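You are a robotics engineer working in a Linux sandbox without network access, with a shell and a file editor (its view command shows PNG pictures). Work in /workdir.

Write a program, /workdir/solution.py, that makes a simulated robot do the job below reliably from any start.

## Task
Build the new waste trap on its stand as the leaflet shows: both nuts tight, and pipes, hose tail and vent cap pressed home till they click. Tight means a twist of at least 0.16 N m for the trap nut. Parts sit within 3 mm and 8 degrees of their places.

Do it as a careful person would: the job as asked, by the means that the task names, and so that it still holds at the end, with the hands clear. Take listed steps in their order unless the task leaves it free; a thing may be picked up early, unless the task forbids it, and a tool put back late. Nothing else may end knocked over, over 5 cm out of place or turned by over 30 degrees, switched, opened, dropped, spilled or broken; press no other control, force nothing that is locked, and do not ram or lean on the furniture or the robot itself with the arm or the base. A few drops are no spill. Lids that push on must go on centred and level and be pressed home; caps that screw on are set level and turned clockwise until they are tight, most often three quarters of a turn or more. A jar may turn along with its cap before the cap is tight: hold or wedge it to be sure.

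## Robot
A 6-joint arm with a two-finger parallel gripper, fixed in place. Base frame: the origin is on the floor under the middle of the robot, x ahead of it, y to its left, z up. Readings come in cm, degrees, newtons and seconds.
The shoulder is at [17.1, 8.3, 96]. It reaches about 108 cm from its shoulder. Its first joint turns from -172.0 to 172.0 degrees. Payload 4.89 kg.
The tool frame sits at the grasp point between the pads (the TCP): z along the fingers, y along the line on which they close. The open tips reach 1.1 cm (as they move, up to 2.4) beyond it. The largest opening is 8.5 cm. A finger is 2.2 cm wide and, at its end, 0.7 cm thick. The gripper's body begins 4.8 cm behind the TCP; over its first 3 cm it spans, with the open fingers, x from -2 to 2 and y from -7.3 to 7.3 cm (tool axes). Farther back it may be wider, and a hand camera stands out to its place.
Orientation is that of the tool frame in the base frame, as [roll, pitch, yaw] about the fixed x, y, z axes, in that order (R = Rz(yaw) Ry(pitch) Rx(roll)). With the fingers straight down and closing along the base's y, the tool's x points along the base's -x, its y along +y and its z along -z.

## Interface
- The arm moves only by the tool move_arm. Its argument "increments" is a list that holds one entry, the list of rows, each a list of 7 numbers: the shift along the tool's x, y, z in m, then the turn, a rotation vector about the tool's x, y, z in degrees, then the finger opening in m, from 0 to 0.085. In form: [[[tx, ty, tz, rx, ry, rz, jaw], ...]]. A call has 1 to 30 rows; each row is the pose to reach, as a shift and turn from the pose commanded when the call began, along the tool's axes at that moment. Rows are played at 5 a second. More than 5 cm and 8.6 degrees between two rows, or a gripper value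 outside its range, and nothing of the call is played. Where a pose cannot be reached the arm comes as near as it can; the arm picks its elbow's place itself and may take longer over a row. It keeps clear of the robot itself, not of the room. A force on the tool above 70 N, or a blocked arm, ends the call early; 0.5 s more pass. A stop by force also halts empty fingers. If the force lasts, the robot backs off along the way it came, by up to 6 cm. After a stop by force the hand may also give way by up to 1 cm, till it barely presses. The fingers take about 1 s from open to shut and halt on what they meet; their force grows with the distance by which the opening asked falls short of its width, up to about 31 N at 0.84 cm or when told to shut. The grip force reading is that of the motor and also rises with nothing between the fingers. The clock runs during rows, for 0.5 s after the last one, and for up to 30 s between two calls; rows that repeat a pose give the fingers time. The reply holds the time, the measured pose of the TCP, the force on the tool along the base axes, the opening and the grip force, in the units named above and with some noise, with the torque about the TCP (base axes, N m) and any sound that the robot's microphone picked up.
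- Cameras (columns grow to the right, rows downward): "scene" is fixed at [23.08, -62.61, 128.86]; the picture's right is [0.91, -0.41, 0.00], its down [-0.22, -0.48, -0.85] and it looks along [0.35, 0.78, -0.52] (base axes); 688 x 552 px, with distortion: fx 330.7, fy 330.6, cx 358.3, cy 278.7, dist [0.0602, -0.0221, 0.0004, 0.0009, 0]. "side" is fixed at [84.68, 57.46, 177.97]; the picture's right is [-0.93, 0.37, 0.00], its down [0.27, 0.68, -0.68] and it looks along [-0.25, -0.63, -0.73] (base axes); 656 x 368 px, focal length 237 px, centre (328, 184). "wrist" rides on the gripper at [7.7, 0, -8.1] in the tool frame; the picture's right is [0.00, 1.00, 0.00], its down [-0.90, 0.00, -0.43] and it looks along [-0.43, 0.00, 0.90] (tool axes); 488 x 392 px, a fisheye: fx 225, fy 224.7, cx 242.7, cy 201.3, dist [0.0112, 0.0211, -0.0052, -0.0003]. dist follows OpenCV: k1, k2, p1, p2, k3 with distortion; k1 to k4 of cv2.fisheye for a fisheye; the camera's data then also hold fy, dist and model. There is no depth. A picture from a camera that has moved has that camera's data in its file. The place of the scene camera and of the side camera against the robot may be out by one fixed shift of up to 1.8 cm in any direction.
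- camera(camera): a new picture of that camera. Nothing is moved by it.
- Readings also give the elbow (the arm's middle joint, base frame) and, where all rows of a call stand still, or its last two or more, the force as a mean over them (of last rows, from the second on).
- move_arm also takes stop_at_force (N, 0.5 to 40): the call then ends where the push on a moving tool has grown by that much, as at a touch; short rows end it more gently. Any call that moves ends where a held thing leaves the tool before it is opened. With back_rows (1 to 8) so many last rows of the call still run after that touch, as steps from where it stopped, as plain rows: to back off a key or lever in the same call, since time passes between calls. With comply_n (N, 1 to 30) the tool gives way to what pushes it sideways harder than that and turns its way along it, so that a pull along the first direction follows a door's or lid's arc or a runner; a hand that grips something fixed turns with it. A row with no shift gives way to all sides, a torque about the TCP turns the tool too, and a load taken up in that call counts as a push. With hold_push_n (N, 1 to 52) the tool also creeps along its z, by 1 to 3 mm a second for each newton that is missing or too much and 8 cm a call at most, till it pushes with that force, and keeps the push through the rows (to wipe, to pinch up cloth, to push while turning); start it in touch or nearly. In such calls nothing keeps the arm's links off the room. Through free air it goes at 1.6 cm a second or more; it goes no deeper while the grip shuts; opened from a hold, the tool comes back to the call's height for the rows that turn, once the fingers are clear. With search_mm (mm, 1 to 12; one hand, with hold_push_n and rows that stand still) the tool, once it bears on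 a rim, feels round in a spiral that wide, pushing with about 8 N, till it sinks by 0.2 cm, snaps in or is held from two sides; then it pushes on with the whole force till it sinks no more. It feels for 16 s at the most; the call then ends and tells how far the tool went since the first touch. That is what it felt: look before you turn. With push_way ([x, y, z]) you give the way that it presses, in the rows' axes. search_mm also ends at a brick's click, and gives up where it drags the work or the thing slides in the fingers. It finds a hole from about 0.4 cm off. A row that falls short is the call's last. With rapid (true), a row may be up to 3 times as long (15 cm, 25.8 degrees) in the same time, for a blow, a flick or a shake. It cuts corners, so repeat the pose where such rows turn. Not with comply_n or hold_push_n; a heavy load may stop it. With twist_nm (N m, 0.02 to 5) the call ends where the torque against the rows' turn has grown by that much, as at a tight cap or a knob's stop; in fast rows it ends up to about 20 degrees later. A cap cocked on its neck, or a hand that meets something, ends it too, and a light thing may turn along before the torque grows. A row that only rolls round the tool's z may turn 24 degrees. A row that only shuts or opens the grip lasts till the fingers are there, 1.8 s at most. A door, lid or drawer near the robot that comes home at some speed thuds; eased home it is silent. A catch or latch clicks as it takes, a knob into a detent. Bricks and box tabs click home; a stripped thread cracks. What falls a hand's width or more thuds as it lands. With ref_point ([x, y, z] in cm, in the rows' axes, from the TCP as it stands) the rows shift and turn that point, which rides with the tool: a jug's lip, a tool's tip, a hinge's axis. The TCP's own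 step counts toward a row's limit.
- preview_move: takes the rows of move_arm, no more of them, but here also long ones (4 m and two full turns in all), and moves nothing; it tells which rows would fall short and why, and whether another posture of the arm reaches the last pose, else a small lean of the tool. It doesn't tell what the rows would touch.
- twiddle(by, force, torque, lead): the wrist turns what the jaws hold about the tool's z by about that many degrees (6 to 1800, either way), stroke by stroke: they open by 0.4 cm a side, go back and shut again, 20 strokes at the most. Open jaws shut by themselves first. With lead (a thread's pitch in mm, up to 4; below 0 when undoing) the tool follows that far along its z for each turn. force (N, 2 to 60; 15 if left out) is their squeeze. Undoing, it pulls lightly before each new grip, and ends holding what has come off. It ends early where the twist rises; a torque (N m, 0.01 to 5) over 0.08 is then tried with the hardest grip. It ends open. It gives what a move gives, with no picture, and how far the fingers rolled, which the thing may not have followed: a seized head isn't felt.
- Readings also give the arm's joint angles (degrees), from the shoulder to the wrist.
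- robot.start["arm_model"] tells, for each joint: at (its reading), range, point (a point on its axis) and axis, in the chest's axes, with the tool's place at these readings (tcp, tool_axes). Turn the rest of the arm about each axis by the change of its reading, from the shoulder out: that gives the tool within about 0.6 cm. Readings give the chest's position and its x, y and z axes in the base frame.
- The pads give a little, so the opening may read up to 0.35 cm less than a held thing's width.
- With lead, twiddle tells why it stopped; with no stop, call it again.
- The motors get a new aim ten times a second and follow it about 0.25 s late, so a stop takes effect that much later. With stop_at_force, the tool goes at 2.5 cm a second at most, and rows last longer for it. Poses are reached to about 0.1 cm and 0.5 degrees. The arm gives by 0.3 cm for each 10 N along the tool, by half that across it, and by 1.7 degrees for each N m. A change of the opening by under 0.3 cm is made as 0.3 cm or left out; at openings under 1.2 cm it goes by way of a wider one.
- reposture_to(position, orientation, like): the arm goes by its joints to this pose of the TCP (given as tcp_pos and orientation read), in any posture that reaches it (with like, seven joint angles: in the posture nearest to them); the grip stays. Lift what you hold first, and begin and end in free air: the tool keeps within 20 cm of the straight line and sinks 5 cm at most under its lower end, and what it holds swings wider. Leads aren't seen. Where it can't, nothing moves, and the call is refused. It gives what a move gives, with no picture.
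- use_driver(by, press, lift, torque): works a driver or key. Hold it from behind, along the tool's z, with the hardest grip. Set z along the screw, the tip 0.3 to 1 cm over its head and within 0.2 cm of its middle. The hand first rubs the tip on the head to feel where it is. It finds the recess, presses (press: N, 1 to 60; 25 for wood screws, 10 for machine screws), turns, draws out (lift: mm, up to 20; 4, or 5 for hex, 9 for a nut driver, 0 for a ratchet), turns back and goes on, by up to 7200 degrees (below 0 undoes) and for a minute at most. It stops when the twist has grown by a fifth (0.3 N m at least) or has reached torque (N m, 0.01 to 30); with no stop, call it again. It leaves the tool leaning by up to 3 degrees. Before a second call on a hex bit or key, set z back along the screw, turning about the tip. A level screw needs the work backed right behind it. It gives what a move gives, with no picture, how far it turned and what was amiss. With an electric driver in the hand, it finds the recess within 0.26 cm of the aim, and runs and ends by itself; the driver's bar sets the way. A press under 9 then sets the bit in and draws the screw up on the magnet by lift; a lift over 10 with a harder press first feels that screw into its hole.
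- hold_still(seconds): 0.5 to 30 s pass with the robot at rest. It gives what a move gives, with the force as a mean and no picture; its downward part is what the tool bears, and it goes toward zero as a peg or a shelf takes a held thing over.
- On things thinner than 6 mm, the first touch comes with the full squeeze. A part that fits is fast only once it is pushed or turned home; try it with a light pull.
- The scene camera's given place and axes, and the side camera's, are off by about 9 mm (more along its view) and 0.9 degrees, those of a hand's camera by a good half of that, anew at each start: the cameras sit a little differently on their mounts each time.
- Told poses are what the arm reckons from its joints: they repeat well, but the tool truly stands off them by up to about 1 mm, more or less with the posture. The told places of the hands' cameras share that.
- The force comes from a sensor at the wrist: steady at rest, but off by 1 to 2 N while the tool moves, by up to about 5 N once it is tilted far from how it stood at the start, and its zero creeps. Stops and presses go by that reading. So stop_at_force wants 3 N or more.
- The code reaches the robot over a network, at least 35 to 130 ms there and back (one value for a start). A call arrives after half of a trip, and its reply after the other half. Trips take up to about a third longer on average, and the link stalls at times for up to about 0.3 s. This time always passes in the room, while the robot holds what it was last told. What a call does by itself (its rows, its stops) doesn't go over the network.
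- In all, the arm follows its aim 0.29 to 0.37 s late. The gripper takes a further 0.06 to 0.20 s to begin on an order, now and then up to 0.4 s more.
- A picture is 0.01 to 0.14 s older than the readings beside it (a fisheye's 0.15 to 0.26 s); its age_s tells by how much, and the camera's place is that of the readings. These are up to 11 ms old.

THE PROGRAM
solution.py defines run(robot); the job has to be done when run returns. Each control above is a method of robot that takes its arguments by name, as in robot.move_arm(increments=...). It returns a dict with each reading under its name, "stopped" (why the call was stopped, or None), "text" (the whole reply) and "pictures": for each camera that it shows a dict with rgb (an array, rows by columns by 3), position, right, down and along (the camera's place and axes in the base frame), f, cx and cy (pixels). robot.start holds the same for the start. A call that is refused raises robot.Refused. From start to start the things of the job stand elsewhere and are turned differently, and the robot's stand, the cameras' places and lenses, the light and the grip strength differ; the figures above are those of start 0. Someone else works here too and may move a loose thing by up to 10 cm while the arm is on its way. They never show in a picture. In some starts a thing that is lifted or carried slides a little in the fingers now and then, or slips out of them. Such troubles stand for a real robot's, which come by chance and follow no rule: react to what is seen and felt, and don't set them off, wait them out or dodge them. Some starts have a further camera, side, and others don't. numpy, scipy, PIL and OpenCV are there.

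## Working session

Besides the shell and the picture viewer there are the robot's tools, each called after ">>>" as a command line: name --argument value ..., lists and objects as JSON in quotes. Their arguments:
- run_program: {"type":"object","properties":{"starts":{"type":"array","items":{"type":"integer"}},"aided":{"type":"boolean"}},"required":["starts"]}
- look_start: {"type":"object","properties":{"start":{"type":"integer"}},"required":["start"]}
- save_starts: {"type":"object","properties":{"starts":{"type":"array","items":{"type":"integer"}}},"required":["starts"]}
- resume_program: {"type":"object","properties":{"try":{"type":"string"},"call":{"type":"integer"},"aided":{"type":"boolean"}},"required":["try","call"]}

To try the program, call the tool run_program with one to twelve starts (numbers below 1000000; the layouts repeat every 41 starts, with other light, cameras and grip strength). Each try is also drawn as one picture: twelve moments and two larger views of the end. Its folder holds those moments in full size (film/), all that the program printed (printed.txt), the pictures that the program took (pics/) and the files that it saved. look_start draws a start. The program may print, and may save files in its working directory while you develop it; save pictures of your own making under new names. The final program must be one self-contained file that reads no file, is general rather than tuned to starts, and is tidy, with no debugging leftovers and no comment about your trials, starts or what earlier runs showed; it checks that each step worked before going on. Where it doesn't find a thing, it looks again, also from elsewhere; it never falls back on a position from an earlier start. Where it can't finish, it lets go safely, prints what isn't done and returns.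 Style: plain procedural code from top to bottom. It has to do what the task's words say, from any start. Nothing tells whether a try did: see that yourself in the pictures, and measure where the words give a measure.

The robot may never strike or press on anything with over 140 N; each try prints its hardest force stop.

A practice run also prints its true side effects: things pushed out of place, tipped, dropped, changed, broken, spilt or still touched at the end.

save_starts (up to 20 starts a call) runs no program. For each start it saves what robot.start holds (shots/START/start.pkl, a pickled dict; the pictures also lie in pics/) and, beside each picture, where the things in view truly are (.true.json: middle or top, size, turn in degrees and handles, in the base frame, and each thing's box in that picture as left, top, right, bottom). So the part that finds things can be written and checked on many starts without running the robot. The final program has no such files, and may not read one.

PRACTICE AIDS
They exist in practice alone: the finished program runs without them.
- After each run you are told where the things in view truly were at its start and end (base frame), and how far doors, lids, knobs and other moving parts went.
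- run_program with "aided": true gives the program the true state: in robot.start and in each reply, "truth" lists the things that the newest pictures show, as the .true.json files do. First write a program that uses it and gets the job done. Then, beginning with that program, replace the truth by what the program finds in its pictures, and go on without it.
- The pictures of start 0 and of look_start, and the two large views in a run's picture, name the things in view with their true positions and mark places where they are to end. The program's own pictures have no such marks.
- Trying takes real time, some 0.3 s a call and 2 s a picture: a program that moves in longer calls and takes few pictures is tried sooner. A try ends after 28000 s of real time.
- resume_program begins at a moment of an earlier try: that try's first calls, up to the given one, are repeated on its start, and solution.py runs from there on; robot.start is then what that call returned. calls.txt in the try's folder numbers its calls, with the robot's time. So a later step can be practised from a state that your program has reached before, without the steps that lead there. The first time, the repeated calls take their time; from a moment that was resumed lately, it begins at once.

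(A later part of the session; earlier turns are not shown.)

```bash
cd /workdir; cat src/i_handle.py src/j_job.py
```

```text
# ---------------------------------------------------------------- taking and setting down

def lower(depth, force=4):
    """Goes straight down until something bears against the hand."""
    move(shifted(job.pose, -Z * depth), 0.12, stop_at_force=force)


def push_down(force, rows):
    play([[0] * 6] * rows, hold_push_n=float(np.clip(force, 1, 52)), push_way=(-job.pose[1][2]).tolist())


def close_in(tool, opening):
    """Moves the open fingers round a part, feeling their way."""
    job.jaw = opening
    go(backed(tool, 3.5))
    move(tool, 0.4, stop_at_force=6)
    if np.linalg.norm(job.pose[0] - tool[0]) > 0.25:
        job.misses.append(tool)
        raise Trouble("the fingers met something on their way in")


def grip(name, width):
    set_jaw(0, 3)
    dlog("grip", name, width, job.width) #D
    if not width - min(0.5, 0.5 * width) < job.width < width + 0.45:
        job.misses.append(job.pose)
        raise Trouble(f"the fingers did not close on the {name} as they should")


def release(opening):
    job.held = None
    set_jaw(opening, 3)
    go(backed(job.pose, 5), 1.5)


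def take(part, plan, views):
    part.pose, job.jaw, job.handled = plan.pose, plan.widths[1], part
    travel(backed(compose(part.pose, plan.grasp), 6))
    views = views + [take_view()]
    share, seen, _ = agreement(part, views[-1:], surroundings(but=part))
    dlog("before grasp", share, seen) #D
    if seen > 20 and share < 0.42:
        raise Trouble(f"the {part.name} has been moved")
    settle(part, views, surroundings(but=part))
    dpart("final", part) #D
    close_in(compose(part.pose, plan.grasp), plan.widths[1])
    grip(part.name, plan.widths[0])
    job.held, job.hold, job.grip_width, job.widths = part, compose(invert(job.pose), part.pose), job.width, plan.widths
    go(shifted(job.pose, Z * 4), 1, rest=3)
    measure_held(take_view())


def measure_held(view):
    """Finds how the held part lies in the fingers; it may have slid along the pads or swung between them."""
    part, others = job.held, surroundings(but=job.held)
    pads, side = placed(Z * (fingertip(job.width) - 0.8), job.pose), job.pose[1][:, 1]
    across = unit(np.cross(side, pads - camera_of(view)[0]))
    frame = pads, np.array([across, side, np.cross(across, side)]).T

    def rated(shifts, tilts, leeway):
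        poses = [nudged(part.pose, [*shift, *(side * np.radians(tilt))], pads) for shift in shifts for tilt in tilts]
        return best_of([new_thing(part.name, pose) for pose in poses],
                       functools.partial(match, leeway=leeway, span=0.4, frame=frame), [view], others)

    best = rated([0 * X], [0], (0.1, 0.05, 0.02, 1.2, 3, 1.2))
    if best.share < 0.62 or abs((placed(placed(pads, invert(part.pose)), best.pose) - pads) @ across) > 0.17:
        tilts = [0, 10, -10, 20, -20] + [35, -35, 50, -50, 65, -65] * int(part.kind.size > 5)
        other = rated([0 * X, *(0.5 * spokes(side, 8))], tilts, (0.2, 0.1, 0.15, 2, 6, 2))
        best = other if other.merit > best.merit + 3 + 0.12 * best.seen and other.share > best.share + 0.15 else best
    dheld(part, best) #D
    part.pose, job.hold = best.pose, compose(invert(job.pose), best.pose)
    if best.share < 0.35 and best.seen > 20:
        raise Trouble(f"it is unclear how the {part.name} lies in the fingers")


def tool_for(goal, lift):
    """The tool pose that holds the part at a height over its goal."""
    return compose(shifted(goal, Z * lift), invert(job.hold))


def set_aside():
    """Puts the held part down on a free spot of the board."""
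    goal = best_goal(job.held, invert(job.hold), job.widths, ASIDE, job.pose)
    if goal is None:
        raise Trouble(f"there is no room to put the {job.held.name} down")
    dlog("aside", goal[0], goal[1][0], angle_between(goal[1][1][:, 2], Z)) #D
    travel(tool_for(goal[1], 4))
    lower(4.6)
    release(job.widths[1])


def move_away(name, near):
    """Takes a part from where it is awkward and puts it down on a free spot. Tells whether that could be done."""
    part, views = locate(name, near)
    plan = plan_grasp(part, ASIDE)
    dplan("plan aside", plan) #D
    if plan:
        take(part, plan, views)
        set_aside()
    return plan is not None


def fetch(step):
    """Takes a part for a step. One that lies awkwardly, or a part in its way, is first put down elsewhere."""
    for _ in range(6):
        near = middle_of(job.handled) if job.handled and job.handled.name == step.name else seat_of(step)[0]
        part, views = locate(step.name, near)
        plan = plan_grasp(part, step)
        dplan("plan", plan) #D
        if plan:
            return take(part, plan, views)
        if not move_away(part.name, middle_of(part)):
            rival = min(without(job.loose, part), key=lambda other: distance_to(middle_of(part)[None], [other])[0], default=part)
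            if np.linalg.norm(middle_of(rival) - middle_of(part)) < 14:
                move_away(rival.name, middle_of(rival))
    raise Trouble(f"the {step.name} cannot be taken in a way that suits its place")


def aim(step, rot):
    """The pose that the held part has to reach, from a picture that shows both it and its seat."""
    view = take_view()
    measure_held(view)
    if share_built([view]) < 0.35:
        raise Trouble("the stand has been moved")
    base = built(step.base)
    group = [base] + [part for part in job.built[1:] if part.step.base == step.base and not part.kind.rolls]
    copies = copies_of(group)
    fit([(copies, (0.05, 0.05, 1e-4, 1e-3, 1e-3, 1e-3))], [view], (3, 2, 1.5), without(surroundings(), *group))
    dlog("  aim", copies[0].pose[0] - base.pose[0], job.held.pose[0] - seat_of(step)[0]) #D
    goal = seat_of(step)[0] + np.clip(0.7 * (copies[0].pose[0] - base.pose[0]), -0.12, 0.12), rot
    if clearance([tool_for(goal, step.mouth + 0.4)], job.widths[0], surroundings(but=job.held))[0] < 0:
        raise Trouble(f"the {step.name} has shifted in the fingers too much")
    return goal


def height_over(goal):
    return job.held.pose[0][2] - goal[0][2]


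def sink(goal, idle):
    """Lowers the held part and pushes it gently for as long as it goes down."""
    lower(height_over(goal) + (0 if job.held.kind.rolls else 0.3))
    dlog("  short", job.held.pose[0] - goal[0], job.force) #D
    before = np.inf
    while 0.15 < height_over(goal) < before - 0.12:
        before = height_over(goal)
        push_down(idle + 7, 5)
        dlog("  short", job.held.pose[0] - goal[0], job.force) #D


def feel_in(step, goal, radius):
    """Sets the held part down on its seat and, while it meets a rim, lifts it and tries a little to each side."""
    offsets = [0 * X] + [radius * level(azimuth) for azimuth in (0, 180, 60, 240, 120, 300)]
    ring = (built("gasket").pose[0] - seat_of(step)[0]) * [1, 1, 0] if step.name == "bowl" else 0 * X
    height, tried = step.mouth + 0.4, 0
    while tried < len(offsets):
        dlog("  peck", offsets[tried] + ring * (height > step.mouth - 0.1)) #D
        go(tool_for(shifted(goal, offsets[tried] + ring * (height > step.mouth - 0.1)), height), 1, rest=2)
        sink(goal, job.force[2])
        if height_over(goal) < step.drop:
            return
        tried, height = (0 if height_over(goal) < height - 0.75 else tried + 1), height_over(goal) + 0.3
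        go(shifted(job.pose, Z * 0.45), 0.25)


def insert(step):
    """Sets the held part down in its seat."""
    choice = best_goal(job.held, invert(job.hold), job.widths, step, job.pose)
    if choice is None:
        raise Trouble(f"the {step.name} lies in the fingers in a way that does not suit its place")
    travel(tool_for(choice[1], step.mouth + 4))
    goal = aim(step, choice[1][1])
    for radius in (0.1, 0.2, 0.3):
        go(tool_for(goal, step.mouth + 0.8), 1, rest=3)
        goal = aim(step, goal[1])
        feel_in(step, goal, radius)
        if height_over(goal) < step.drop:
            measure_held(take_view())
        if height_over(goal) < step.drop + 0.08:
            return release(job.widths[1])
    raise Trouble(f"the {step.name} does not go into its place")


# ---------------------------------------------------------------- turning, pressing and checking

def spun(pose, angle, part):
    """The pose turned about the upright axis of a part."""
    return nudged(pose, [0, 0, 0, 0, 0, np.radians(angle)], part.pose[0])


def from_above(part, point, opening, sweep=0.0):
    """A tool pose with the fingertips at a point of the part, free to go round the part's axis by sweep."""
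    tips, own, options = placed(np.array(point), part.pose), riders_of(part), []
    for lean, spin in itertools.product((0, 6, 12) if sweep == 0 else (0,), range(0, 360, 10)):
        rot = turn(np.cross(outward(tips), Z) * lean) @ turn(Z * spin) @ DOWN
        tool = tips - rot[:, 2] * fingertip(opening), rot
        poses = [spun(tool, by, part) for by in np.linspace(0, sweep, 5 if sweep else 1)]
        gap = clearance(poses + [backed(tool, 5), backed(poses[-1], 5)], opening, without(surroundings(), *own)).min()
        if gap > 0 and abs(posture(poses[-1]).roll - posture(tool).roll + sweep) < 90 and clearance([tool], opening, own)[0] > 0:
            beside = abs(rot[:, 1] @ part.pose[1][:, 0]) * bool(part.kind.rolls)
            options.append((strain(tool, gap) + lean / 6 + beside + np.abs(rot - job.pose[1]).max() / 8, tool))
    if not options:
        raise Trouble(f"the {part.name} cannot be reached from above")
    return min(options, key=lambda option: option[0])[1]


def inspect(part, step):
    """Looks at a part that has been let go. Tells whether it sits in its seat, sunk in or not."""
    views = look_at(placed(part.kind.middle * [1, 1, 1.6], part.pose), 2 + bool(part.kind.rolls), part)
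    follow_stand(views)
    others, seat, depths = surroundings(but=part), seat_of(step)[0], np.arange(0, step.sinks + 0.01, 0.45)
    best = best_of([new_thing(part.name, (seat - Z * depth, part.pose[1])) for depth in depths],
                   functools.partial(match, leeway=(0.2, 0.2, 0.2, 3, 3, 6), span=0.4), views, others)
    if best.share < 0.6:
        other = best_of(jostled(best, 0.6, 15), match, views, others)
        best = other if other.merit > 1.2 * best.merit + 4 else best
    part.pose, tilt = best.pose, angle_between(best.pose[1][:, 2], Z)
    off = placed(Z * part.kind.middle[2], part.pose) - seat - Z * part.kind.middle[2]
    dpart("inspect", best); dlog("  off", off, tilt) #D
    return best.share > 0.42 and np.linalg.norm(off[:2]) < 0.25 and -step.sinks - 0.33 < off[2] < 0.3 and tilt < 6.5


def roll_by(angle, **options):
    """Turns the hand about its own axis, clockwise as it looks; returns the reply and how far it turned."""
    before, step = posture(job.pose).roll, 10 if options else 22
    reply = play([[0, 0, 0, 0, 0, by] for by in np.linspace(0, angle, int(np.ceil(abs(angle) / step)) + 1)[1:]], **options)
    return reply, posture(job.pose).roll - before


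def screw_down(nut, step):
    """Turns a nut clockwise, stroke by stroke, until it is tight."""
    width, stroke, nut.pose = nut.kind.grips[0][2], 300, (nut.pose[0], np.eye(3))
    tool, job.jaw = from_above(nut, Z * 0.7, width + 1, -stroke), width + 1
    travel(backed(tool, 5))
    close_in(tool, width + 1)
    travel_left, sunk = step.sinks - (seat_of(step)[0][2] - nut.pose[0][2]), 0
    for count in range(7):
        grip("nut", width)
        reply, turned = roll_by(stroke, hold_push_n=4 if count < 4 else 8, twist_nm=0.24)
        twist, sunk = abs(play([[0] * 6] * 2)["wrist_torque"][2]), tool[0][2] - job.pose[0][2]
        tight = reply["stopped"] and twist > 0.19
        if tight and sunk < travel_left - 0.45:
            tight, turned = False, turned + roll_by(-max(turned, 1))[1]
        twist -= abs(set_jaw(width + 1)["wrist_torque"][2])
        job.threaded |= sunk > 0.2
        dlog("stroke", turned, twist, job.pose[0] - tool[0]) #D
        if tight and twist > 0.19:
            return go(backed(job.pose, 5), 1.5)
        if turned > 5:
            roll_by(-turned)
        go(shifted(tool, -Z * np.clip(sunk, 0, travel_left)))
    raise Trouble("a nut does not get tight")


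# The inlet pipe carries the hose tail far out on its branch, so it has to be turned more exactly.
YAW_WITHIN = {"inlet pipe": 1.0, "outlet tee": 2.2}


def yaw_error(pipe, step):
    return wrap(heading(seat_of(step)[1][:, 0]) - heading(pipe.pose[1][:, 0]))


def measure_turn(pipe, step):
    """Looks how far a pipe has to be turned in its socket for its branch to point the right way."""
    group, fits = riders_of(pipe), []
    views, others = look_at(placed(pipe.kind.middle * [1, 1, 1.6], pipe.pose), 3, pipe), without(surroundings(), *group)
    for by in (0, 8, -8, 16, -16, 24, -24, 32, -32):
        copies = copies_of(group)
        carry(copies, spun(pipe.pose, by, pipe))
        fit([(copies, (0.1, 0.1, 0.1, 1, 1, 6))], views, reaches_for(pipe, views, 0.5), others, frame=(pipe.pose[0], np.eye(3)))
        merit = sum(agreement(copy, views, others + without(copies, copy))[2] for copy in copies)
        fits.append((merit, wrap(heading(copies[0].pose[1][:, 0]) - heading(pipe.pose[1][:, 0]))))
    carry(group, spun(pipe.pose, max(fits)[1], pipe))
    dlog("turn", pipe.name, "m %.0f" % max(fits)[0], "yaw error", yaw_error(pipe, step), dtruth(pipe)) #D
    return yaw_error(pipe, step)


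def handle_of(pipe):
    """Where the fingertips hold a pipe to turn it, and the width there."""
    riders = [part.name for part in riders_of(pipe)]
    if pipe.name == "inlet pipe":
        return ((RISER_X, 0, 8), 2.86) if "bowl" in riders else ((0, 0, 7.3), 5.2)
    return ((0, 0, 7.6), 4.2) if "vent cap" in riders else ((0, 0, 9.3), 2.8)


def turn_pipe(pipe, step, within):
    """Turns a pipe in its socket until its branch points the right way. Tells whether it had to be turned."""
    point, width = handle_of(pipe)
    for attempt in range(5):
        error = measure_turn(pipe, step)
        if abs(error) < within + 0.25 * attempt:
            return attempt > 0
        tool, job.jaw = from_above(pipe, point, width + 1.2, error), width + 1.2
        travel(backed(tool, 5))
        close_in(tool, width + 1.2)
        grip(pipe.name, width)
        before = job.pose
        follow([spun(before, by, pipe) for by in np.linspace(0, error, int(abs(error) / 8) + 2)[1:]], 2, twist_nm=0.8)
        carry(riders_of(pipe), spun(pipe.pose, rotvec_of(job.pose[1] @ before[1].T)[2], pipe))
        release(width + 1.2)
    raise Trouble(f"the {pipe.name} does not turn the right way")


# Where the fingertips press on a part: the jaw's opening and the height on the part.
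PRESS_ON = {"inlet pipe": (3.5, 8.6), "outlet tee": (3.3, 9.1), "hose tail": (0, 5.0), "vent cap": (0, 3.1),
            "gasket": (3.5, 0.8), "bowl": (5.8, 4.6)}
CLICKING = ("inlet pipe", "outlet tee", "hose tail", "vent cap")


def joints_built():
    return [part for part in job.built if part.name in CLICKING]


def press(part, clicks):
    """Presses a part down with the fingertips, harder and harder, until so many joints have clicked."""
    opening, height = PRESS_ON[part.name]
    tool, job.jaw = from_above(part, Z * (height + 0.5), opening), opening
    travel(backed(tool, 4))
    go(shifted(tool, Z * 0.3), 1)
    idle = job.force[2]
    lower(1.6)
    dlog("touch", job.pose[0] - tool[0]) #D
    for force in (18, 26, 34, 42):
        if job.clicks < clicks:
            push_down(idle + force, 6)
    if opening:
        push_down(idle + 2, 4)
        set_jaw(opening + 1.2)
    go(backed(tool, 4), 1)


def check_joints():
    """Makes sure that the pipes point the right way and that whatever has come undone is pressed home again."""
    joints = joints_built()
    for _ in range(4):
        follow_stand(look_at(job.stand.pose[0] + Z * 2))
        turned = [turn_pipe(pipe, pipe.step, 1.7 * YAW_WITHIN[pipe.name]) for pipe in joints if pipe.kind.rolls]
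        if not any(turned) and job.clicks >= len(joints):
            job.in_doubt = False
            return
        for part in joints:
            if job.clicks < len(joints):
                stack = {"inlet pipe": ("gasket", "bowl"), "outlet tee": ("vent cap",)}.get(part.name, ())
                press([top for top in job.built if top is part or top.name in stack][-1], len(joints))
    raise Trouble("a joint does not stay home")


def confirm(part, step):
    """Makes sure that a part is in its seat. One that has taken its thread or has clicked must be."""
    fast = job.threaded or job.clicks > len(joints_built())
    if not inspect(part, step) and not fast:
        job.seated = None
        raise Trouble(f"the {part.name} does not sit in its place")


def finish(part, step):
    """Screws down or presses home a part that sits in its seat, as it needs."""
    if part.name == "nut":
        screw_down(part, step)
    if part.kind.rolls:
        turn_pipe(part, step, YAW_WITHIN[part.name])
    if part.name in CLICKING and job.clicks <= len(joints_built()):
        snaps = job.snaps
        press(part, len(joints_built()) + 1)
        if job.snaps == snaps:
            raise Trouble(f"the {part.name} has not clicked")
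    if step.sinks:
        confirm(part, step)
    if part.kind.rolls:
        job.in_doubt |= abs(yaw_error(part, step)) > 1.7 * YAW_WITHIN[part.name]
    elif part.name != "gasket":
        part.pose = shifted(seat_of(step), -Z * step.sinks)


# ---------------------------------------------------------------- the job

def fit_part(step):
    """Does one step of the leaflet, or what is left of it."""
    if job.seated is None:
        for part in stranded_parts() if step.name == "inlet pipe" else ():
            move_away(part.name, middle_of(part))
        fetch(step)
        insert(step)
        job.seated = job.handled
    part = job.seated
    confirm(part, step)
    finish(part, step)
    part.step, job.seated, job.handled, job.misses, job.threaded = step, None, None, [], False
    job.loose, job.built = without(job.loose, part), job.built + [part]
    job.in_doubt |= not steps_left()


def back_off():
    """Gets the hand out of whatever it was doing and puts down what it holds."""
    if not job.held and job.jaw < job.width - 0.2:
        set_jaw(job.width + 0.8, 3)
    ways = [shifted(job.pose, Z * 5), backed(job.pose, 5)]
    gaps = clearance(ways, job.width, surroundings(but=job.held))
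    if gaps.max() > -9:
        move(ways[int(gaps[0] == -9 if job.held else gaps[1] > min(gaps[0], 0.5))], 1)
    if job.held:
        set_aside()


def recover(thorough):
    """After trouble: finds the part that was last handled and checks what is built.
    If thorough, a part that lies amiss on the stand is taken off first."""
    back_off()
    part = job.handled
    if part and job.seated is None and any(part is other for other in job.loose):
        review(look_at(middle_of(part), 3, part), part)
        if thorough and any(part is other for other in job.loose) and middle_of(part)[2] > job.stand.pose[0][2] - 1:
            move_away(part.name, middle_of(part))
    check_built()


def build():
    troubles, troubled = 0, False
    while steps_left() or job.in_doubt:
        try:
            if troubled:
                recover(troubles > 1)
            troubled = False
            if job.in_doubt and job.seated is None:
                check_joints()
            if steps_left():
                dstep(steps_left()[0]) #D
                fit_part(steps_left()[0])
                troubles = 0
        except (Trouble, job.robot.Refused) as trouble:
            print(f"Trying again: {trouble}.")
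            dlog("TROUBLE", trouble) #D
            troubles, troubled = troubles + 1, True
            job.troubles += 1
            if troubles > 11 or job.troubles > 50:
                raise Trouble("too many tries have failed") from trouble


def withdraw():
    """Lets go of whatever is held and lifts the hand clear of the work."""
    try:
        back_off()
    except (Trouble, job.robot.Refused):
        if job.held:
            lower(30)
            release(job.widths[1])
    travel(perch(shifted(job.pose, -outward(job.pose[0]) * 12), BENCH_HEIGHT + 36, True))


def run(robot):
    vars(job).update(robot=robot, board=None, leaflet=None, built=[], loose=[], held=None, handled=None, seated=None,
                     misses=[], threaded=False, clicks=0, snaps=0, in_doubt=False, searches=0, troubles=0, jaw=8.5,
                     camera_error=(np.zeros(3), np.eye(3)))
    if dresume(robot): return #D
    measure_arm(robot.start)
    note(robot.start)
    try:
        learn_the_bench()
        build()
        print("The trap is built.")
    except (Trouble, robot.Refused) as trouble:
        print(f"Stopped: {trouble}. Not done: {', '.join(step.title for step in steps_left()) or 'a joint is not home'}.")
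    try:
        withdraw()
    except (Trouble, robot.Refused) as trouble:
        print(f"The hand stays where it is: {trouble}.")
```

```bash
cd /workdir; cat src/d_sight.py src/e_find.py
```

```text
# ---------------------------------------------------------------- pictures

def view_of(picture, tool, opening):
    """A wrist picture with the poses it was taken at."""
    axes = Rotation.from_matrix(np.array([picture["right"], picture["down"], picture["along"]]).T).as_matrix()
    told = (np.array(picture["position"], float), axes)
    return SimpleNamespace(rgb=picture["rgb"].astype(np.float32), told=told, tool=tool, opening=round(opening, 1),
                           focal=np.array([picture["f"], picture["fy"]]), dist=picture["dist"],
                           centre=np.array([picture["cx"], picture["cy"]]), hand=None, signs=None)


def take_view():
    reply = listen(job.robot.camera(camera="wrist"))
    dview(reply) #D
    return view_of(reply["pictures"]["wrist"], job.pose, job.width)


def camera_of(view):
    return compose(view.told, job.camera_error)


def project(view, points):
    eye, axes = camera_of(view)
    local = (points - eye) @ axes
    off_axis = np.hypot(local[..., 0], local[..., 1]) + 1e-12
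    angle = np.arctan2(off_axis, local[..., 2])
    bent = angle * np.polyval([*view.dist[::-1], 1], np.minimum(angle, 1.5) ** 2)
    return view.centre + view.focal * local[..., :2] * (bent / off_axis)[..., None]


def sample(image, pixels, outside=0.0, how=cv2.INTER_LINEAR):
    flat = pixels.reshape(-1, pixels.shape[-2], 2).astype(np.float32)
    values = cv2.remap(image, flat, None, how, borderValue=outside)
    return values.reshape(pixels.shape[:-1] + image.shape[2:])


def hand_range(view):
    """For each pixel, the distance beyond which the hand or the lens's rim hides things."""
    if view.hand is None:
        balls = np.vstack([hand_balls(view.opening), np.pad(pad_points(view.opening, 0.2), ((0, 0), (0, 1)))])
        balls = balls[(balls[:, 2] > -9.2) & (balls[:, 0] < 3)]
        centres = placed(balls[:, :3], view.tool)
        ranges = np.linalg.norm(centres - camera_of(view)[0], axis=1)
        radii = (balls[:, 3] + 0.17) / ranges * view.focal[0]
        view.hand = np.zeros(view.rgb.shape[:2], np.float32)
        cv2.circle(view.hand, view.centre.astype(int), int(view.focal[0] * 1.03), 1e3, -1)
        for k, pixel in zip(np.argsort(-ranges), project(view, centres)[np.argsort(-ranges)]):
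            cv2.circle(view.hand, pixel.round().astype(int), int(radii[k] + 0.5), ranges[k] - balls[k, 3], -1)
        view.hand[:3], view.hand[-3:], view.hand[:, :3], view.hand[:, -3:] = 0, 0, 0, 0
    return view.hand


def in_sight(view, points, blockers):
    """Which of the points the picture shows."""
    eye = camera_of(view)[0]
    ranges = np.linalg.norm(points - eye, axis=1)
    seen = sample(hand_range(view), project(view, points), how=cv2.INTER_NEAREST) > ranges
    seen[seen] = ray_lengths(eye, unit(points[seen] - eye), blockers, 0.015) > ranges[seen] - 0.05
    return seen


# ---------------------------------------------------------------- fitting shapes to the edges in pictures

def tube_edges(tubes, eye):
    """Points and directions along the tubes' rims and along their sides as seen from the eye."""
    points, directions = [], []
    for row in tubes:
        origin, axis, (inner, outer, length) = row[:3], row[3:6], row[6:]
        for radius in (outer, inner)[:1 + (inner > 0)]:
            ring = spokes(axis, int(radius * 14) + 10)
            points += [origin + ring * radius, origin + ring * radius + axis * length]
            directions += [np.cross(axis, ring)] * 2
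        toward = eye - origin - axis * ((eye - origin) @ axis)
        cos = min(outer / np.linalg.norm(toward), 1)
        heights = np.arange(0.2, length - 0.1, 0.35)[:, None]
        for side in (1, -1):
            flank = unit(toward) * cos + np.cross(axis, unit(toward)) * side * np.sqrt(1 - cos ** 2)
            points.append(origin + flank * outer + axis * heights)
            directions.append(axis + 0 * heights)
    return np.vstack(points), np.vstack(directions)


def top_corners(thing, index=0):
    """The corners of the top of one of a thing's boxes."""
    pose, half = thing.kind.boxes[index]
    return placed(half * np.array([[1, 1, 1], [-1, 1, 1], [-1, -1, 1], [1, -1, 1]]), compose(thing.pose, pose))


def box_edges(thing):
    corners = top_corners(thing)
    lines = [np.linspace(a, b, int(np.linalg.norm(b - a) / 0.7))[2:-2] for a, b in zip(corners, np.roll(corners, 1, 0))]
    return np.vstack(lines), np.vstack([unit(np.gradient(line, axis=0)) for line in lines])


def expected_edges(thing, view, blockers):
    """The edges that a thing should show: points, the way across each, and which lie on its outline."""
    eye = camera_of(view)[0]
    own = solid_of([thing])
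    points, directions = (box_edges(thing) if thing.name == "board" else
                          tube_edges(tubes_at(thing.kind.tubes, thing.pose), eye))
    seen = in_sight(view, points, np.vstack([own, blockers]))
    points, across = points[seen], unit(np.cross(directions, points - eye))[seen]
    misses = [np.isinf(ray_lengths(eye, unit(points + side * across - eye), own)) for side in (0.1, -0.1)]
    return points, across, misses[0] | misses[1]


def find_edges(view, points, across, reach):
    """Looks across each expected edge: the offset of the real one in pixels, its contrast, and pixels per cm."""
    pixels = project(view, points)
    step = (project(view, points + across * 0.01) - pixels) * 100
    offsets = np.arange(-reach - 1, reach + 1.01, 0.5)
    colours = sample(view.rgb, pixels[:, None] + offsets[:, None] * unit(step)[:, None], how=cv2.INTER_CUBIC)
    slope, offsets = np.linalg.norm(colours[:, 2:] - colours[:, :-2], axis=2), offsets[2:-2]
    peaks = (slope[:, 1:-1] >= slope[:, 2:]) & (slope[:, 1:-1] >= slope[:, :-2])
    merit = peaks * np.minimum(slope[:, 1:-1], 60) * np.exp(-0.5 * (offsets / (0.6 * reach)) ** 2)
    best, rows = merit.argmax(1), np.arange(len(points))
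    before, top, after = slope[rows, best], slope[rows, best + 1], slope[rows, best + 2]
    found = offsets[best] + 0.25 * (before - after) / np.minimum(before - 2 * top + after, -1e-6) * peaks[rows, best]
    return found, top * peaks[rows, best], np.linalg.norm(step, axis=1)


def nudged(pose, change, pivot):
    """The pose shifted by change[:3] and turned about the pivot by change[3:], in radians."""
    rot = turn(np.degrees(change[3:]))
    return pivot + rot @ (pose[0] - pivot) + change[:3], rot @ pose[1]


def edge_equations(thing, pivot, view, blockers, reach):
    """One row for each edge point: how it follows the thing, how it follows the camera, its offset and weight."""
    points, across, outline = expected_edges(thing, view, blockers)
    if reach > 3:
        points, across, outline = points[outline], across[outline], outline[outline]
    if not len(points):
        return np.zeros((0, 14))
    found, contrast, scale = find_edges(view, points, across, reach)
    eye, axes = camera_of(view)
    rates = np.hstack([across, np.cross(points - pivot, across), -across @ axes, -np.cross(points - eye, across) @ axes])
    return np.column_stack([rates * scale[:, None], found, np.clip((contrast - 5) / 25, 0, 1) * np.where(outline, 1, 0.4)])


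def fit(bodies, views, reaches, others=(), with_camera=False, frame=None):
    """Moves each body onto the edges in the pictures. A body is a list of things that move as one, with the
    leeway of its pose (three times cm, three times degrees) about its middle, or about the origin and axes of
    the frame. The camera's place on the hand may be fitted too."""
    everything = [thing for things, _ in bodies for thing in things] + list(others)
    leeways = np.array([leeway for _, leeway in bodies] + [[1] * 6]) * np.repeat([1, np.pi / 180], 3)
    axes = np.kron(np.eye(2 * len(leeways)), frame[1] if frame else np.eye(3))
    firmness, total = axes / leeways.ravel() ** 2 @ axes.T, np.zeros(leeways.size)
    for reach in reaches:
        blocks = []
        pivots = [frame[0] if frame else np.mean([middle_of(thing) for thing in things], 0) for things, _ in bodies]
        for index, (things, _) in enumerate(bodies):
            for thing in things:
                blockers = solid_of(t for t in everything if t is not thing)
                rows = np.vstack([edge_equations(thing, pivots[index], view, blockers, reach) for view in views])
                block = np.zeros((len(rows), len(total) + 2))
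                block[:, 6 * index:6 * index + 6], block[:, -8:] = rows[:, :6], rows[:, 6:]
                blocks.append(block)
        rows = np.vstack(blocks)
        rates, found, weights, change = rows[:, :-2], rows[:, -2], rows[:, -1], np.zeros(len(total))
        rates[:, -6:] *= with_camera
        for softness in (1, 0.5, 0.3, 0.25, 0.25):
            weighted = rates.T * (weights / (1 + ((found - rates @ change) / (softness * reach)) ** 2))
            change = np.linalg.solve(weighted @ rates + firmness, weighted @ found - firmness @ total)
        total += change
        for index, (things, _) in enumerate(bodies):
            for thing in things:
                thing.pose = nudged(thing.pose, change[6 * index:6 * index + 6], pivots[index])
        job.camera_error = compose(job.camera_error, (change[-6:-3], turn(np.degrees(change[-3:]))))


def agreement(thing, views, others=()):
    """How well the pictures bear a thing out: the share of its outline that is found, the number of outline
    points in sight, and the number of all its edge points found less those missed."""
    hits, outlines = [np.zeros(0)], [np.zeros(0, bool)]
    for view in views:
        points, across, outline = expected_edges(thing, view, solid_of(others))
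        if len(points):
            found, contrast, scale = find_edges(view, points, across, 2.5)
            hits.append(np.clip((contrast - 5) / 8, 0, 1) * np.clip(2 - np.abs(found) / (0.45 + 0.02 * scale), 0, 1))
            outlines.append(outline)
    hits, outline = np.concatenate(hits), np.concatenate(outlines)
    return hits[outline].sum() / max(outline.sum(), 1), outline.sum(), (hits - np.where(outline, 0.5, 0.35)).sum()


# ---------------------------------------------------------------- finding things by their colour and outline

FAINTEST = {"red": 0.03, "blue": 0.04, "yellow": 0.08, "plain": 0.15}


def chroma(view):
    """Redness and blueness against green, and the brightness, all as logarithms."""
    logs = np.log(cv2.GaussianBlur(view.rgb, (0, 0), 0.6) + 8)
    return logs[..., 0] - logs[..., 1], logs[..., 2] - logs[..., 1], logs[..., 1]


def flat_grid(centre, half_x, half_y, cell):
    xs, ys = (np.arange(-round(half / cell), round(half / cell) + 1) * cell for half in (half_x, half_y))
    return centre + xs[:, None, None] * X + ys[None, :, None] * Y


def picture_area(view, corners):
    """The pixels inside a flat figure with these corners."""
    rim = np.linspace(corners, np.roll(corners, -1, 0), 24, axis=1).reshape(-1, 3)
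    return cv2.fillPoly(np.zeros(view.rgb.shape[:2], np.uint8), [project(view, rim).round().astype(np.int32)], 1)


def colour_signs(view):
    """For each colour of part a picture that is 1 where it shows, -1 where it does not and 0 where one can't tell."""
    if view.signs is None:
        red, blue, light = chroma(view)
        clear = hand_range(view) > 100
        board, table = (picture_area(view, top_corners(job.board, index)) for index in (0, 2))
        on_board, near_board = (how(board, np.ones((5, 5))) > 0 for how in (cv2.erode, cv2.dilate))
        areas = (on_board & clear, (-0.39, -0.03, 4.9)), ((table > 0) & ~near_board & clear, (0.22, -0.42, 5.0))
        teal, wood = (np.median(np.stack([red, blue, light], -1)[area], 0) if area.sum() > 4000 else usual
                      for area, usual in areas)
        off_teal, bluish = red - teal[0], blue - teal[1]
        bare = np.where(on_board, off_teal / 0.15, np.where(near_board, (0.5 * off_teal + 0.86 * bluish) / 0.1,
                                                           (blue - min(wood[1], -0.3)) / 0.18))
        vivid = {"red": np.minimum(off_teal - 0.6, off_teal + bluish - 0.52) * 8, "blue": (bluish - 0.14) * 10,
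                 "yellow": np.where(on_board, -0.18 - bluish, -0.36 - blue - 1.6 * np.maximum(red, 0)) * 8}
        signs = {**vivid, "plain": np.minimum((bare - 1) * 2, -np.max(list(vivid.values()), 0))}
        trust = clear * table * np.where(~on_board & (light > 5.54), 0.3, 1)
        view.signs = {colour: (np.clip(sign, -1, 1) * trust).astype(np.float32) for colour, sign in signs.items()}
    return view.signs


def covered(view, things, whole_plate=True):
    """The pixels that the things fill. Bright patches on the stand's plate, but for its labels, may be left out."""
    mask = np.zeros(view.rgb.shape[:2], np.uint8)
    for thing in things:
        if thing.name == "leaflet":
            mask |= picture_area(view, top_corners(thing))
        if thing.name == "stand":
            plate, light = picture_area(view, top_corners(thing)), view.rgb.max(2)
            mask |= plate if whole_plate or not plate.any() else plate & (light < 1.4 * np.median(light[plate > 0]))
            mask |= picture_area(view, top_corners(thing, 2))
        for row in tubes_at(thing.kind.solid, thing.pose) if thing.name != "board" else ():
            ring = row[:3] + spokes(row[3:6], 20) * row[7]
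            outline = project(view, np.vstack([ring, ring + row[3:6] * row[8]])).round().astype(np.int32)
            cv2.fillConvexPoly(mask, cv2.convexHull(outline), 1)
    return cv2.dilate(mask, np.ones((3, 3))) > 0


def fused(views, signs, points):
    """What the pictures together say of each point, from -1 to 1."""
    said = np.array([sample(sign, project(view, points)) for view, sign in zip(views, signs)])
    return said.sum(0) / np.maximum(np.abs(said).sum(0), 1)


def match_rectangle(views, signs, grid, xs, ys, yaws, open_back=False):
    """The pose on the grid of the rectangle that best fills what the signs show, and how well, up to 1."""
    evidence, cell = fused(views, signs, grid).astype(np.float32), grid[1, 0, 0] - grid[0, 0, 0]
    radius, best = np.hypot(max(np.abs(xs)), max(np.abs(ys))) + 2, (-1, None)
    for yaw in yaws:
        local = flat_grid(np.zeros(3), radius, radius, cell) @ turn(Z * yaw)
        beyond = box_distance(local, block(xs, ys, (-99, 99)))
        inside, rim = (beyond <= 0) & (beyond > -2), (beyond > 0) & (beyond < 2) & ~(open_back & (local[..., 0] > xs[1]))
        stencil = (inside / inside.sum() - rim / rim.sum()).astype(np.float32) / 2
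        scores = cv2.filter2D(evidence, -1, stencil, borderType=cv2.BORDER_CONSTANT)
        if scores.max() > best[0]:
            best = scores.max(), (grid.reshape(-1, 3)[scores.argmax()], turn(Z * yaw))
    return best


def find_board(views):
    signs = [((hand_range(view) > 100) * np.where((red < -0.13) & (blue - red > 0.1), 1, -1)).astype(np.float32)
             for view in views for red, blue, _ in [chroma(view)]]
    half = KINDS["board"].boxes[0][1]
    score, pose = match_rectangle(views, signs, flat_grid(np.array([70, 0, BENCH_HEIGHT]), 45, 80, 1),
                                  (-half[0], half[0]), (-half[1], half[1]), range(-45, 46, 3))
    return new_thing("board", pose) if score > 0.3 else None


def find_stand(views):
    pose, half = KINDS["stand"].boxes[0]
    grid = flat_grid(job.board.pose[0] + Z * 2 * half[2], 24, 44, 0.4)
    score, (spot, rot) = match_rectangle(views, [colour_signs(view)["plain"] for view in views], grid, (-half[0], half[0]),
                                         (-half[1], half[1]), heading(job.board.pose[1][:, 0]) + np.arange(-60, 61, 3))
    return new_thing("stand", (spot - Z * (pose[0][2] + half[2]), rot)) if score > 0.4 else None


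def find_leaflet(views):
    """The leaflet is found by its foot, which stands on the table behind the board."""
    grid = flat_grid(placed(np.array([26, 0, -BOARD_THICKNESS]), job.board.pose), 14, 50, 0.4)
    signs = [colour_signs(view)["plain"] * ~covered(view, [job.stand]) for view in views]
    score, pose = match_rectangle(views, signs, grid, (0, 2), (-21, 21),
                                  heading(job.board.pose[1][:, 0]) + np.arange(-30, 31, 1.5), open_back=True)
    return new_thing("leaflet", pose) if score > 0.3 else None


def floor_under(points):
    """Heights of the table, the board, its fixtures or the stand's plate under the points."""
    heights = job.board.pose[0][2] + np.array([3.4, 1.3, 1, 0.8, 0, -BOARD_THICKNESS])
    probes = points[:, None] * [1, 1, 0] + Z * (heights[:, None] - 0.1)
    inside = distance_to(probes, [job.board, job.stand]) < 0
    return np.where(inside, heights, heights[-1]).max(1)


@functools.lru_cache
def rest_shapes(name, every_way):
    """The turns in which a part can rest; for each, the height of its middle and its points; and a cell size."""
    shape, turns = KINDS[name], []
    for tilt in np.arange(0, 181, 22.5) if every_way else shape.tilts:
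        lying = tilt not in (0, 180)
        rolls = (range(0, 360, 30) if every_way else shape.rolls) if shape.rolls and lying else [0]
        yaws = range(0, 360, 20 if every_way else 12) if shape.rolls or lying else [0]
        turns += [turn(Z * yaw) @ turn(Y * tilt) @ turn(Z * roll) for yaw in yaws for roll in rolls]
    turns, cell = np.array(turns), 0.16 + shape.size / 42
    heights = -((shape.points - shape.middle) @ turns[:, 2].T).min(0)
    points = skin(shape.solid, cell * 0.75, cell * 0.3) - shape.middle
    return turns, heights, (points @ turns.transpose(0, 2, 1)).astype(np.float32), cell


def outline_scores(clouds, cell, spot, span, slack, views, signs):
    """For each cloud of points and each shift on a grid about the spot: the area of the right colour that its
    outline covers in the pictures, less that of the wrong colour. Also the sum of the two, and the grid."""
    size, scores, areas = round(span / cell), 0, 0
    grid = flat_grid(spot, (size + round(slack / cell)) * cell, (size + round(slack / cell)) * cell, cell)
    for view, sign in zip(views, signs):
        eye = (camera_of(view)[0] - spot).astype(np.float32)
        flat = eye[:2] + (clouds[..., :2] - eye[:2]) * (eye[2] / (eye[2] - clouds[..., 2:]))
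        cells = np.clip(flat / cell + size + 0.5, 0, 2 * size).astype(np.int32)
        stencils = np.zeros((len(clouds), (2 * size + 1) ** 2), np.float32)
        np.put_along_axis(stencils, cells[..., 0] * (2 * size + 1) + cells[..., 1], unit(eye)[2] * cell ** 2, axis=1)
        windows = np.lib.stride_tricks.sliding_window_view(sample(sign, project(view, grid)), [2 * size + 1] * 2)
        windows = windows.reshape(-1, stencils.shape[1]).T
        scores, areas = scores + stencils @ windows, areas + stencils @ np.abs(windows)
    return scores / len(views), areas / len(views), grid[size:-size, size:-size].reshape(-1, 3)


def best_views(views, signs, spot, count=5):
    """Which of the pictures show the spot best."""
    patch = flat_grid(spot, 2, 2, 0.5)
    merits = np.array([np.abs(sample(sign, project(view, patch))).mean() * unit(eye)[2] / np.linalg.norm(eye)
                       for view, sign in zip(views, signs) for eye in [camera_of(view)[0] - spot]])
    return [k for k in np.argsort(-merits)[:count] if merits[k] >= 0.25 * merits.max()]


def guesses_at(name, spot, views, signs, every_way):
    """The few unlike poses of a part near the spot that best match the colours, each with its score."""
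    shape, ranked, kept = KINDS[name], [], []
    turns, heights, clouds, cell = rest_shapes(name, every_way)
    signs = [np.maximum(sign, -0.35) for sign in signs] if shape.shiny else signs
    for floor in set(floor_under(spot + 1.3 * np.array([X, Y, -X, -Y]))):
        lifts = (floor + heights - spot[2])[:, None] * Z
        scores, areas, spots = outline_scores(clouds + lifts[:, None].astype(np.float32), cell, spot,
                                              0.55 * shape.size + 1, 0.25 * shape.size + 1, views, signs)
        best = scores.argmax(1)
        ranked += zip(scores.max(1), areas[np.arange(len(best)), best], spots[best] + lifts, turns)
    ranked.sort(key=lambda entry: -entry[0])
    for score, area, middle, rot in ranked:
        if score <= max(0.5 * ranked[0][0], 0.15 * area):
            continue
        part = new_thing(name, (middle - rot @ shape.middle, rot))
        part.score, part.fill = score, score / area
        rivals = [other.pose[1] for other in kept if rests_flat(other) == rests_flat(part)]
        if len(rivals) < 4 and all((rot * rival).sum(0)[[0, 2] if shape.rolls else [2]].min() < 0.85 for rival in rivals):
            kept.append(part)
    return kept


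def rests_flat(part):
    """Whether a part stands bolt upright or, having no branch, lies level."""
    return abs(part.pose[1][2, 2]) > 0.99995 or (abs(part.pose[1][2, 2]) < 0.002 and not part.kind.rolls)


def laid_flat(part):
    """A copy of a part that stands or lies flat on what is under it."""
    axis = part.pose[1][:, 2]
    pose = nudged(part.pose, [0, 0, 0, *np.radians(swing(axis, axis * (Z if abs(axis[2]) > 0.7 else X + Y)))], middle_of(part))
    points = placed(part.kind.points, pose)
    return new_thing(part.name, shifted(pose, Z * (floor_under(middle_of(part)[None])[0] - points[:, 2].min())))


def reaches_for(thing, views, span):
    """Ever shorter distances in pixels to look for a thing's edges, the first worth about span cm."""
    scale = np.mean([view.focal[0] / np.linalg.norm(view.told[0] - middle_of(thing)) for view in views])
    return [reach for reach in (20, 14, 10, 6, 4) if reach <= span * scale] + [3, 2, 1.5]


def match(part, views, others, leeway=(0.3, 0.3, 0.3, 8, 8, 8), span=0.5, frame=None):
    """Fits a part to the pictures and rates it."""
    fit([([part], leeway)], views, reaches_for(part, views, span), others, frame=frame)
    part.share, part.seen, merit = agreement(part, views, others)
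    part.merit = merit / len(views)
    return part


def settle(part, views, others):
    """Fits and rates a part that has to be at rest. One that rests flat stays so."""
    match(part, views, others, (0.6, 0.6, 1e-4, 1e-3, 1e-3, 12) if rests_flat(part) else (0.6, 0.6, 0.6, 12, 12, 12), 0.9)
    points = placed(part.kind.points, part.pose)
    gaps = distance_to(points, others)
    footing = cv2.convexHull(points[gaps < gaps.min() + 0.2, :2].astype(np.float32))
    steady = cv2.pointPolygonTest(footing, tuple(middle_of(part)[:2]), True) > -0.3
    part.merit *= (1.3 if rests_flat(part) else 1) * (1 if steady else 0.7) * np.clip(2 - abs(gaps.min()) / 0.35, 0, 1)
    return part


def jostled(part, shift, tilt):
    """Copies of a part, as it is and shifted or tilted a little in each direction."""
    changes = [np.zeros(6)] + [[*(side * shift * axis), 0, 0, 0] for axis in (X, Y, Z) for side in (1, -1) if shift]
    changes += [[0, 0, 0, *np.radians(tilt * level(azimuth))] for azimuth in range(0, 360, 60) if tilt]
    return [new_thing(part.name, nudged(part.pose, change, middle_of(part))) for change in changes]


def best_of(guesses, rate, views, others):
    return max((rate(part, views, others) for part in guesses), key=lambda part: part.merit)


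def hollow_on_top(cap, views):
    """Whether the open end of a standing vent cap points up; that end is dark inside its rim."""
    axis = cap.pose[1][:, 2] * np.sign(cap.pose[1][2, 2])
    rings = [middle_of(cap) + axis * 1.5 + spokes(axis, 24) * radius for radius in (1.15, 1.58)]
    inside, rim = np.array([[np.median(sample(view.rgb, project(view, ring))) for view in views] for ring in rings])
    return np.median(inside / (rim + 1)) < 0.75


def resettle(part, views, others):
    """The pose near the known one in which a part most likely rests."""
    guesses = [new_thing(part.name, part.pose)] + [end_for_end(part)] * (part.name in ("nut", "vent cap"))
    best = best_of(guesses, settle, views, others)
    if best.share < 0.75:
        best = best_of(jostled(best, 0, 20), settle, views, others)
    if not rests_flat(best):
        best = max(best, settle(laid_flat(best), views, others), key=lambda guess: guess.merit)
    upright = best.pose[1][2, 2]
    if part.name == "vent cap" and abs(upright) > 0.8 and hollow_on_top(best, views) == (upright > 0):
        best.pose = end_for_end(best).pose
    return best


def colour_strength(views, signs, grid):
    """How strongly the pictures agree that something of the colour stands at each point of the grid."""
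    return np.max([cv2.GaussianBlur(np.maximum(fused(views, signs, grid + Z * z) - 0.2, 0), (0, 0), 3)
                   for z in (-1.3, 0, 1.3)], 0)


def find_parts(names, views, known, centre, half_x, half_y):
    """Those of the named parts that the pictures show in an area, apart from the known things."""
    found, wanted = [], list(names)
    grid = flat_grid(centre * [1, 1, 0] + Z * (job.board.pose[0][2] + 1.3), half_x, half_y, 0.3)
    for every_way, (colour, least) in itertools.product((False, True), FAINTEST.items()):
        untried = np.ones(grid.shape[:2], bool)
        hidden = [covered(view, known + found, not every_way) for view in views if wanted]
        while any(KINDS[name].colour == colour for name in wanted):
            signs = [np.where(mask, 0, colour_signs(view)[colour]) for view, mask in zip(views, hidden)]
            strength = colour_strength(views, signs, grid) * untried
            if strength.max() < least:
                break
            spot = grid.reshape(-1, 3)[strength.argmax()]
            untried &= np.linalg.norm(grid - spot, axis=2) > 2.5
            near, near_signs = zip(*[(views[k], signs[k]) for k in best_views(views, signs, spot)])
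            guesses = [guess for name in sorted(set(wanted)) if KINDS[name].colour == colour
                       for wide in {False, every_way} for guess in guesses_at(name, spot, near, near_signs, wide)]
            guesses = [part for part in guesses if part.score > 0.45 * max(guess.score for guess in guesses)]
            if not guesses:
                continue
            part = best_of(guesses, settle, near, known + found)
            filled = part.fill > 0.5
            if part.share < 0.8 and part.merit > 3 * (not every_way):
                part = best_of(jostled(part, 0.6 * every_way, 22), settle, near, known + found)
            if part.merit > 6 and (part.share > 0.52 if every_way else part.share + part.merit / 250 > 0.77 and filled):
                found.append(part)
                wanted.remove(part.name)
                hidden = [mask | covered(view, [part]) for view, mask in zip(views, hidden)]
    return found
```

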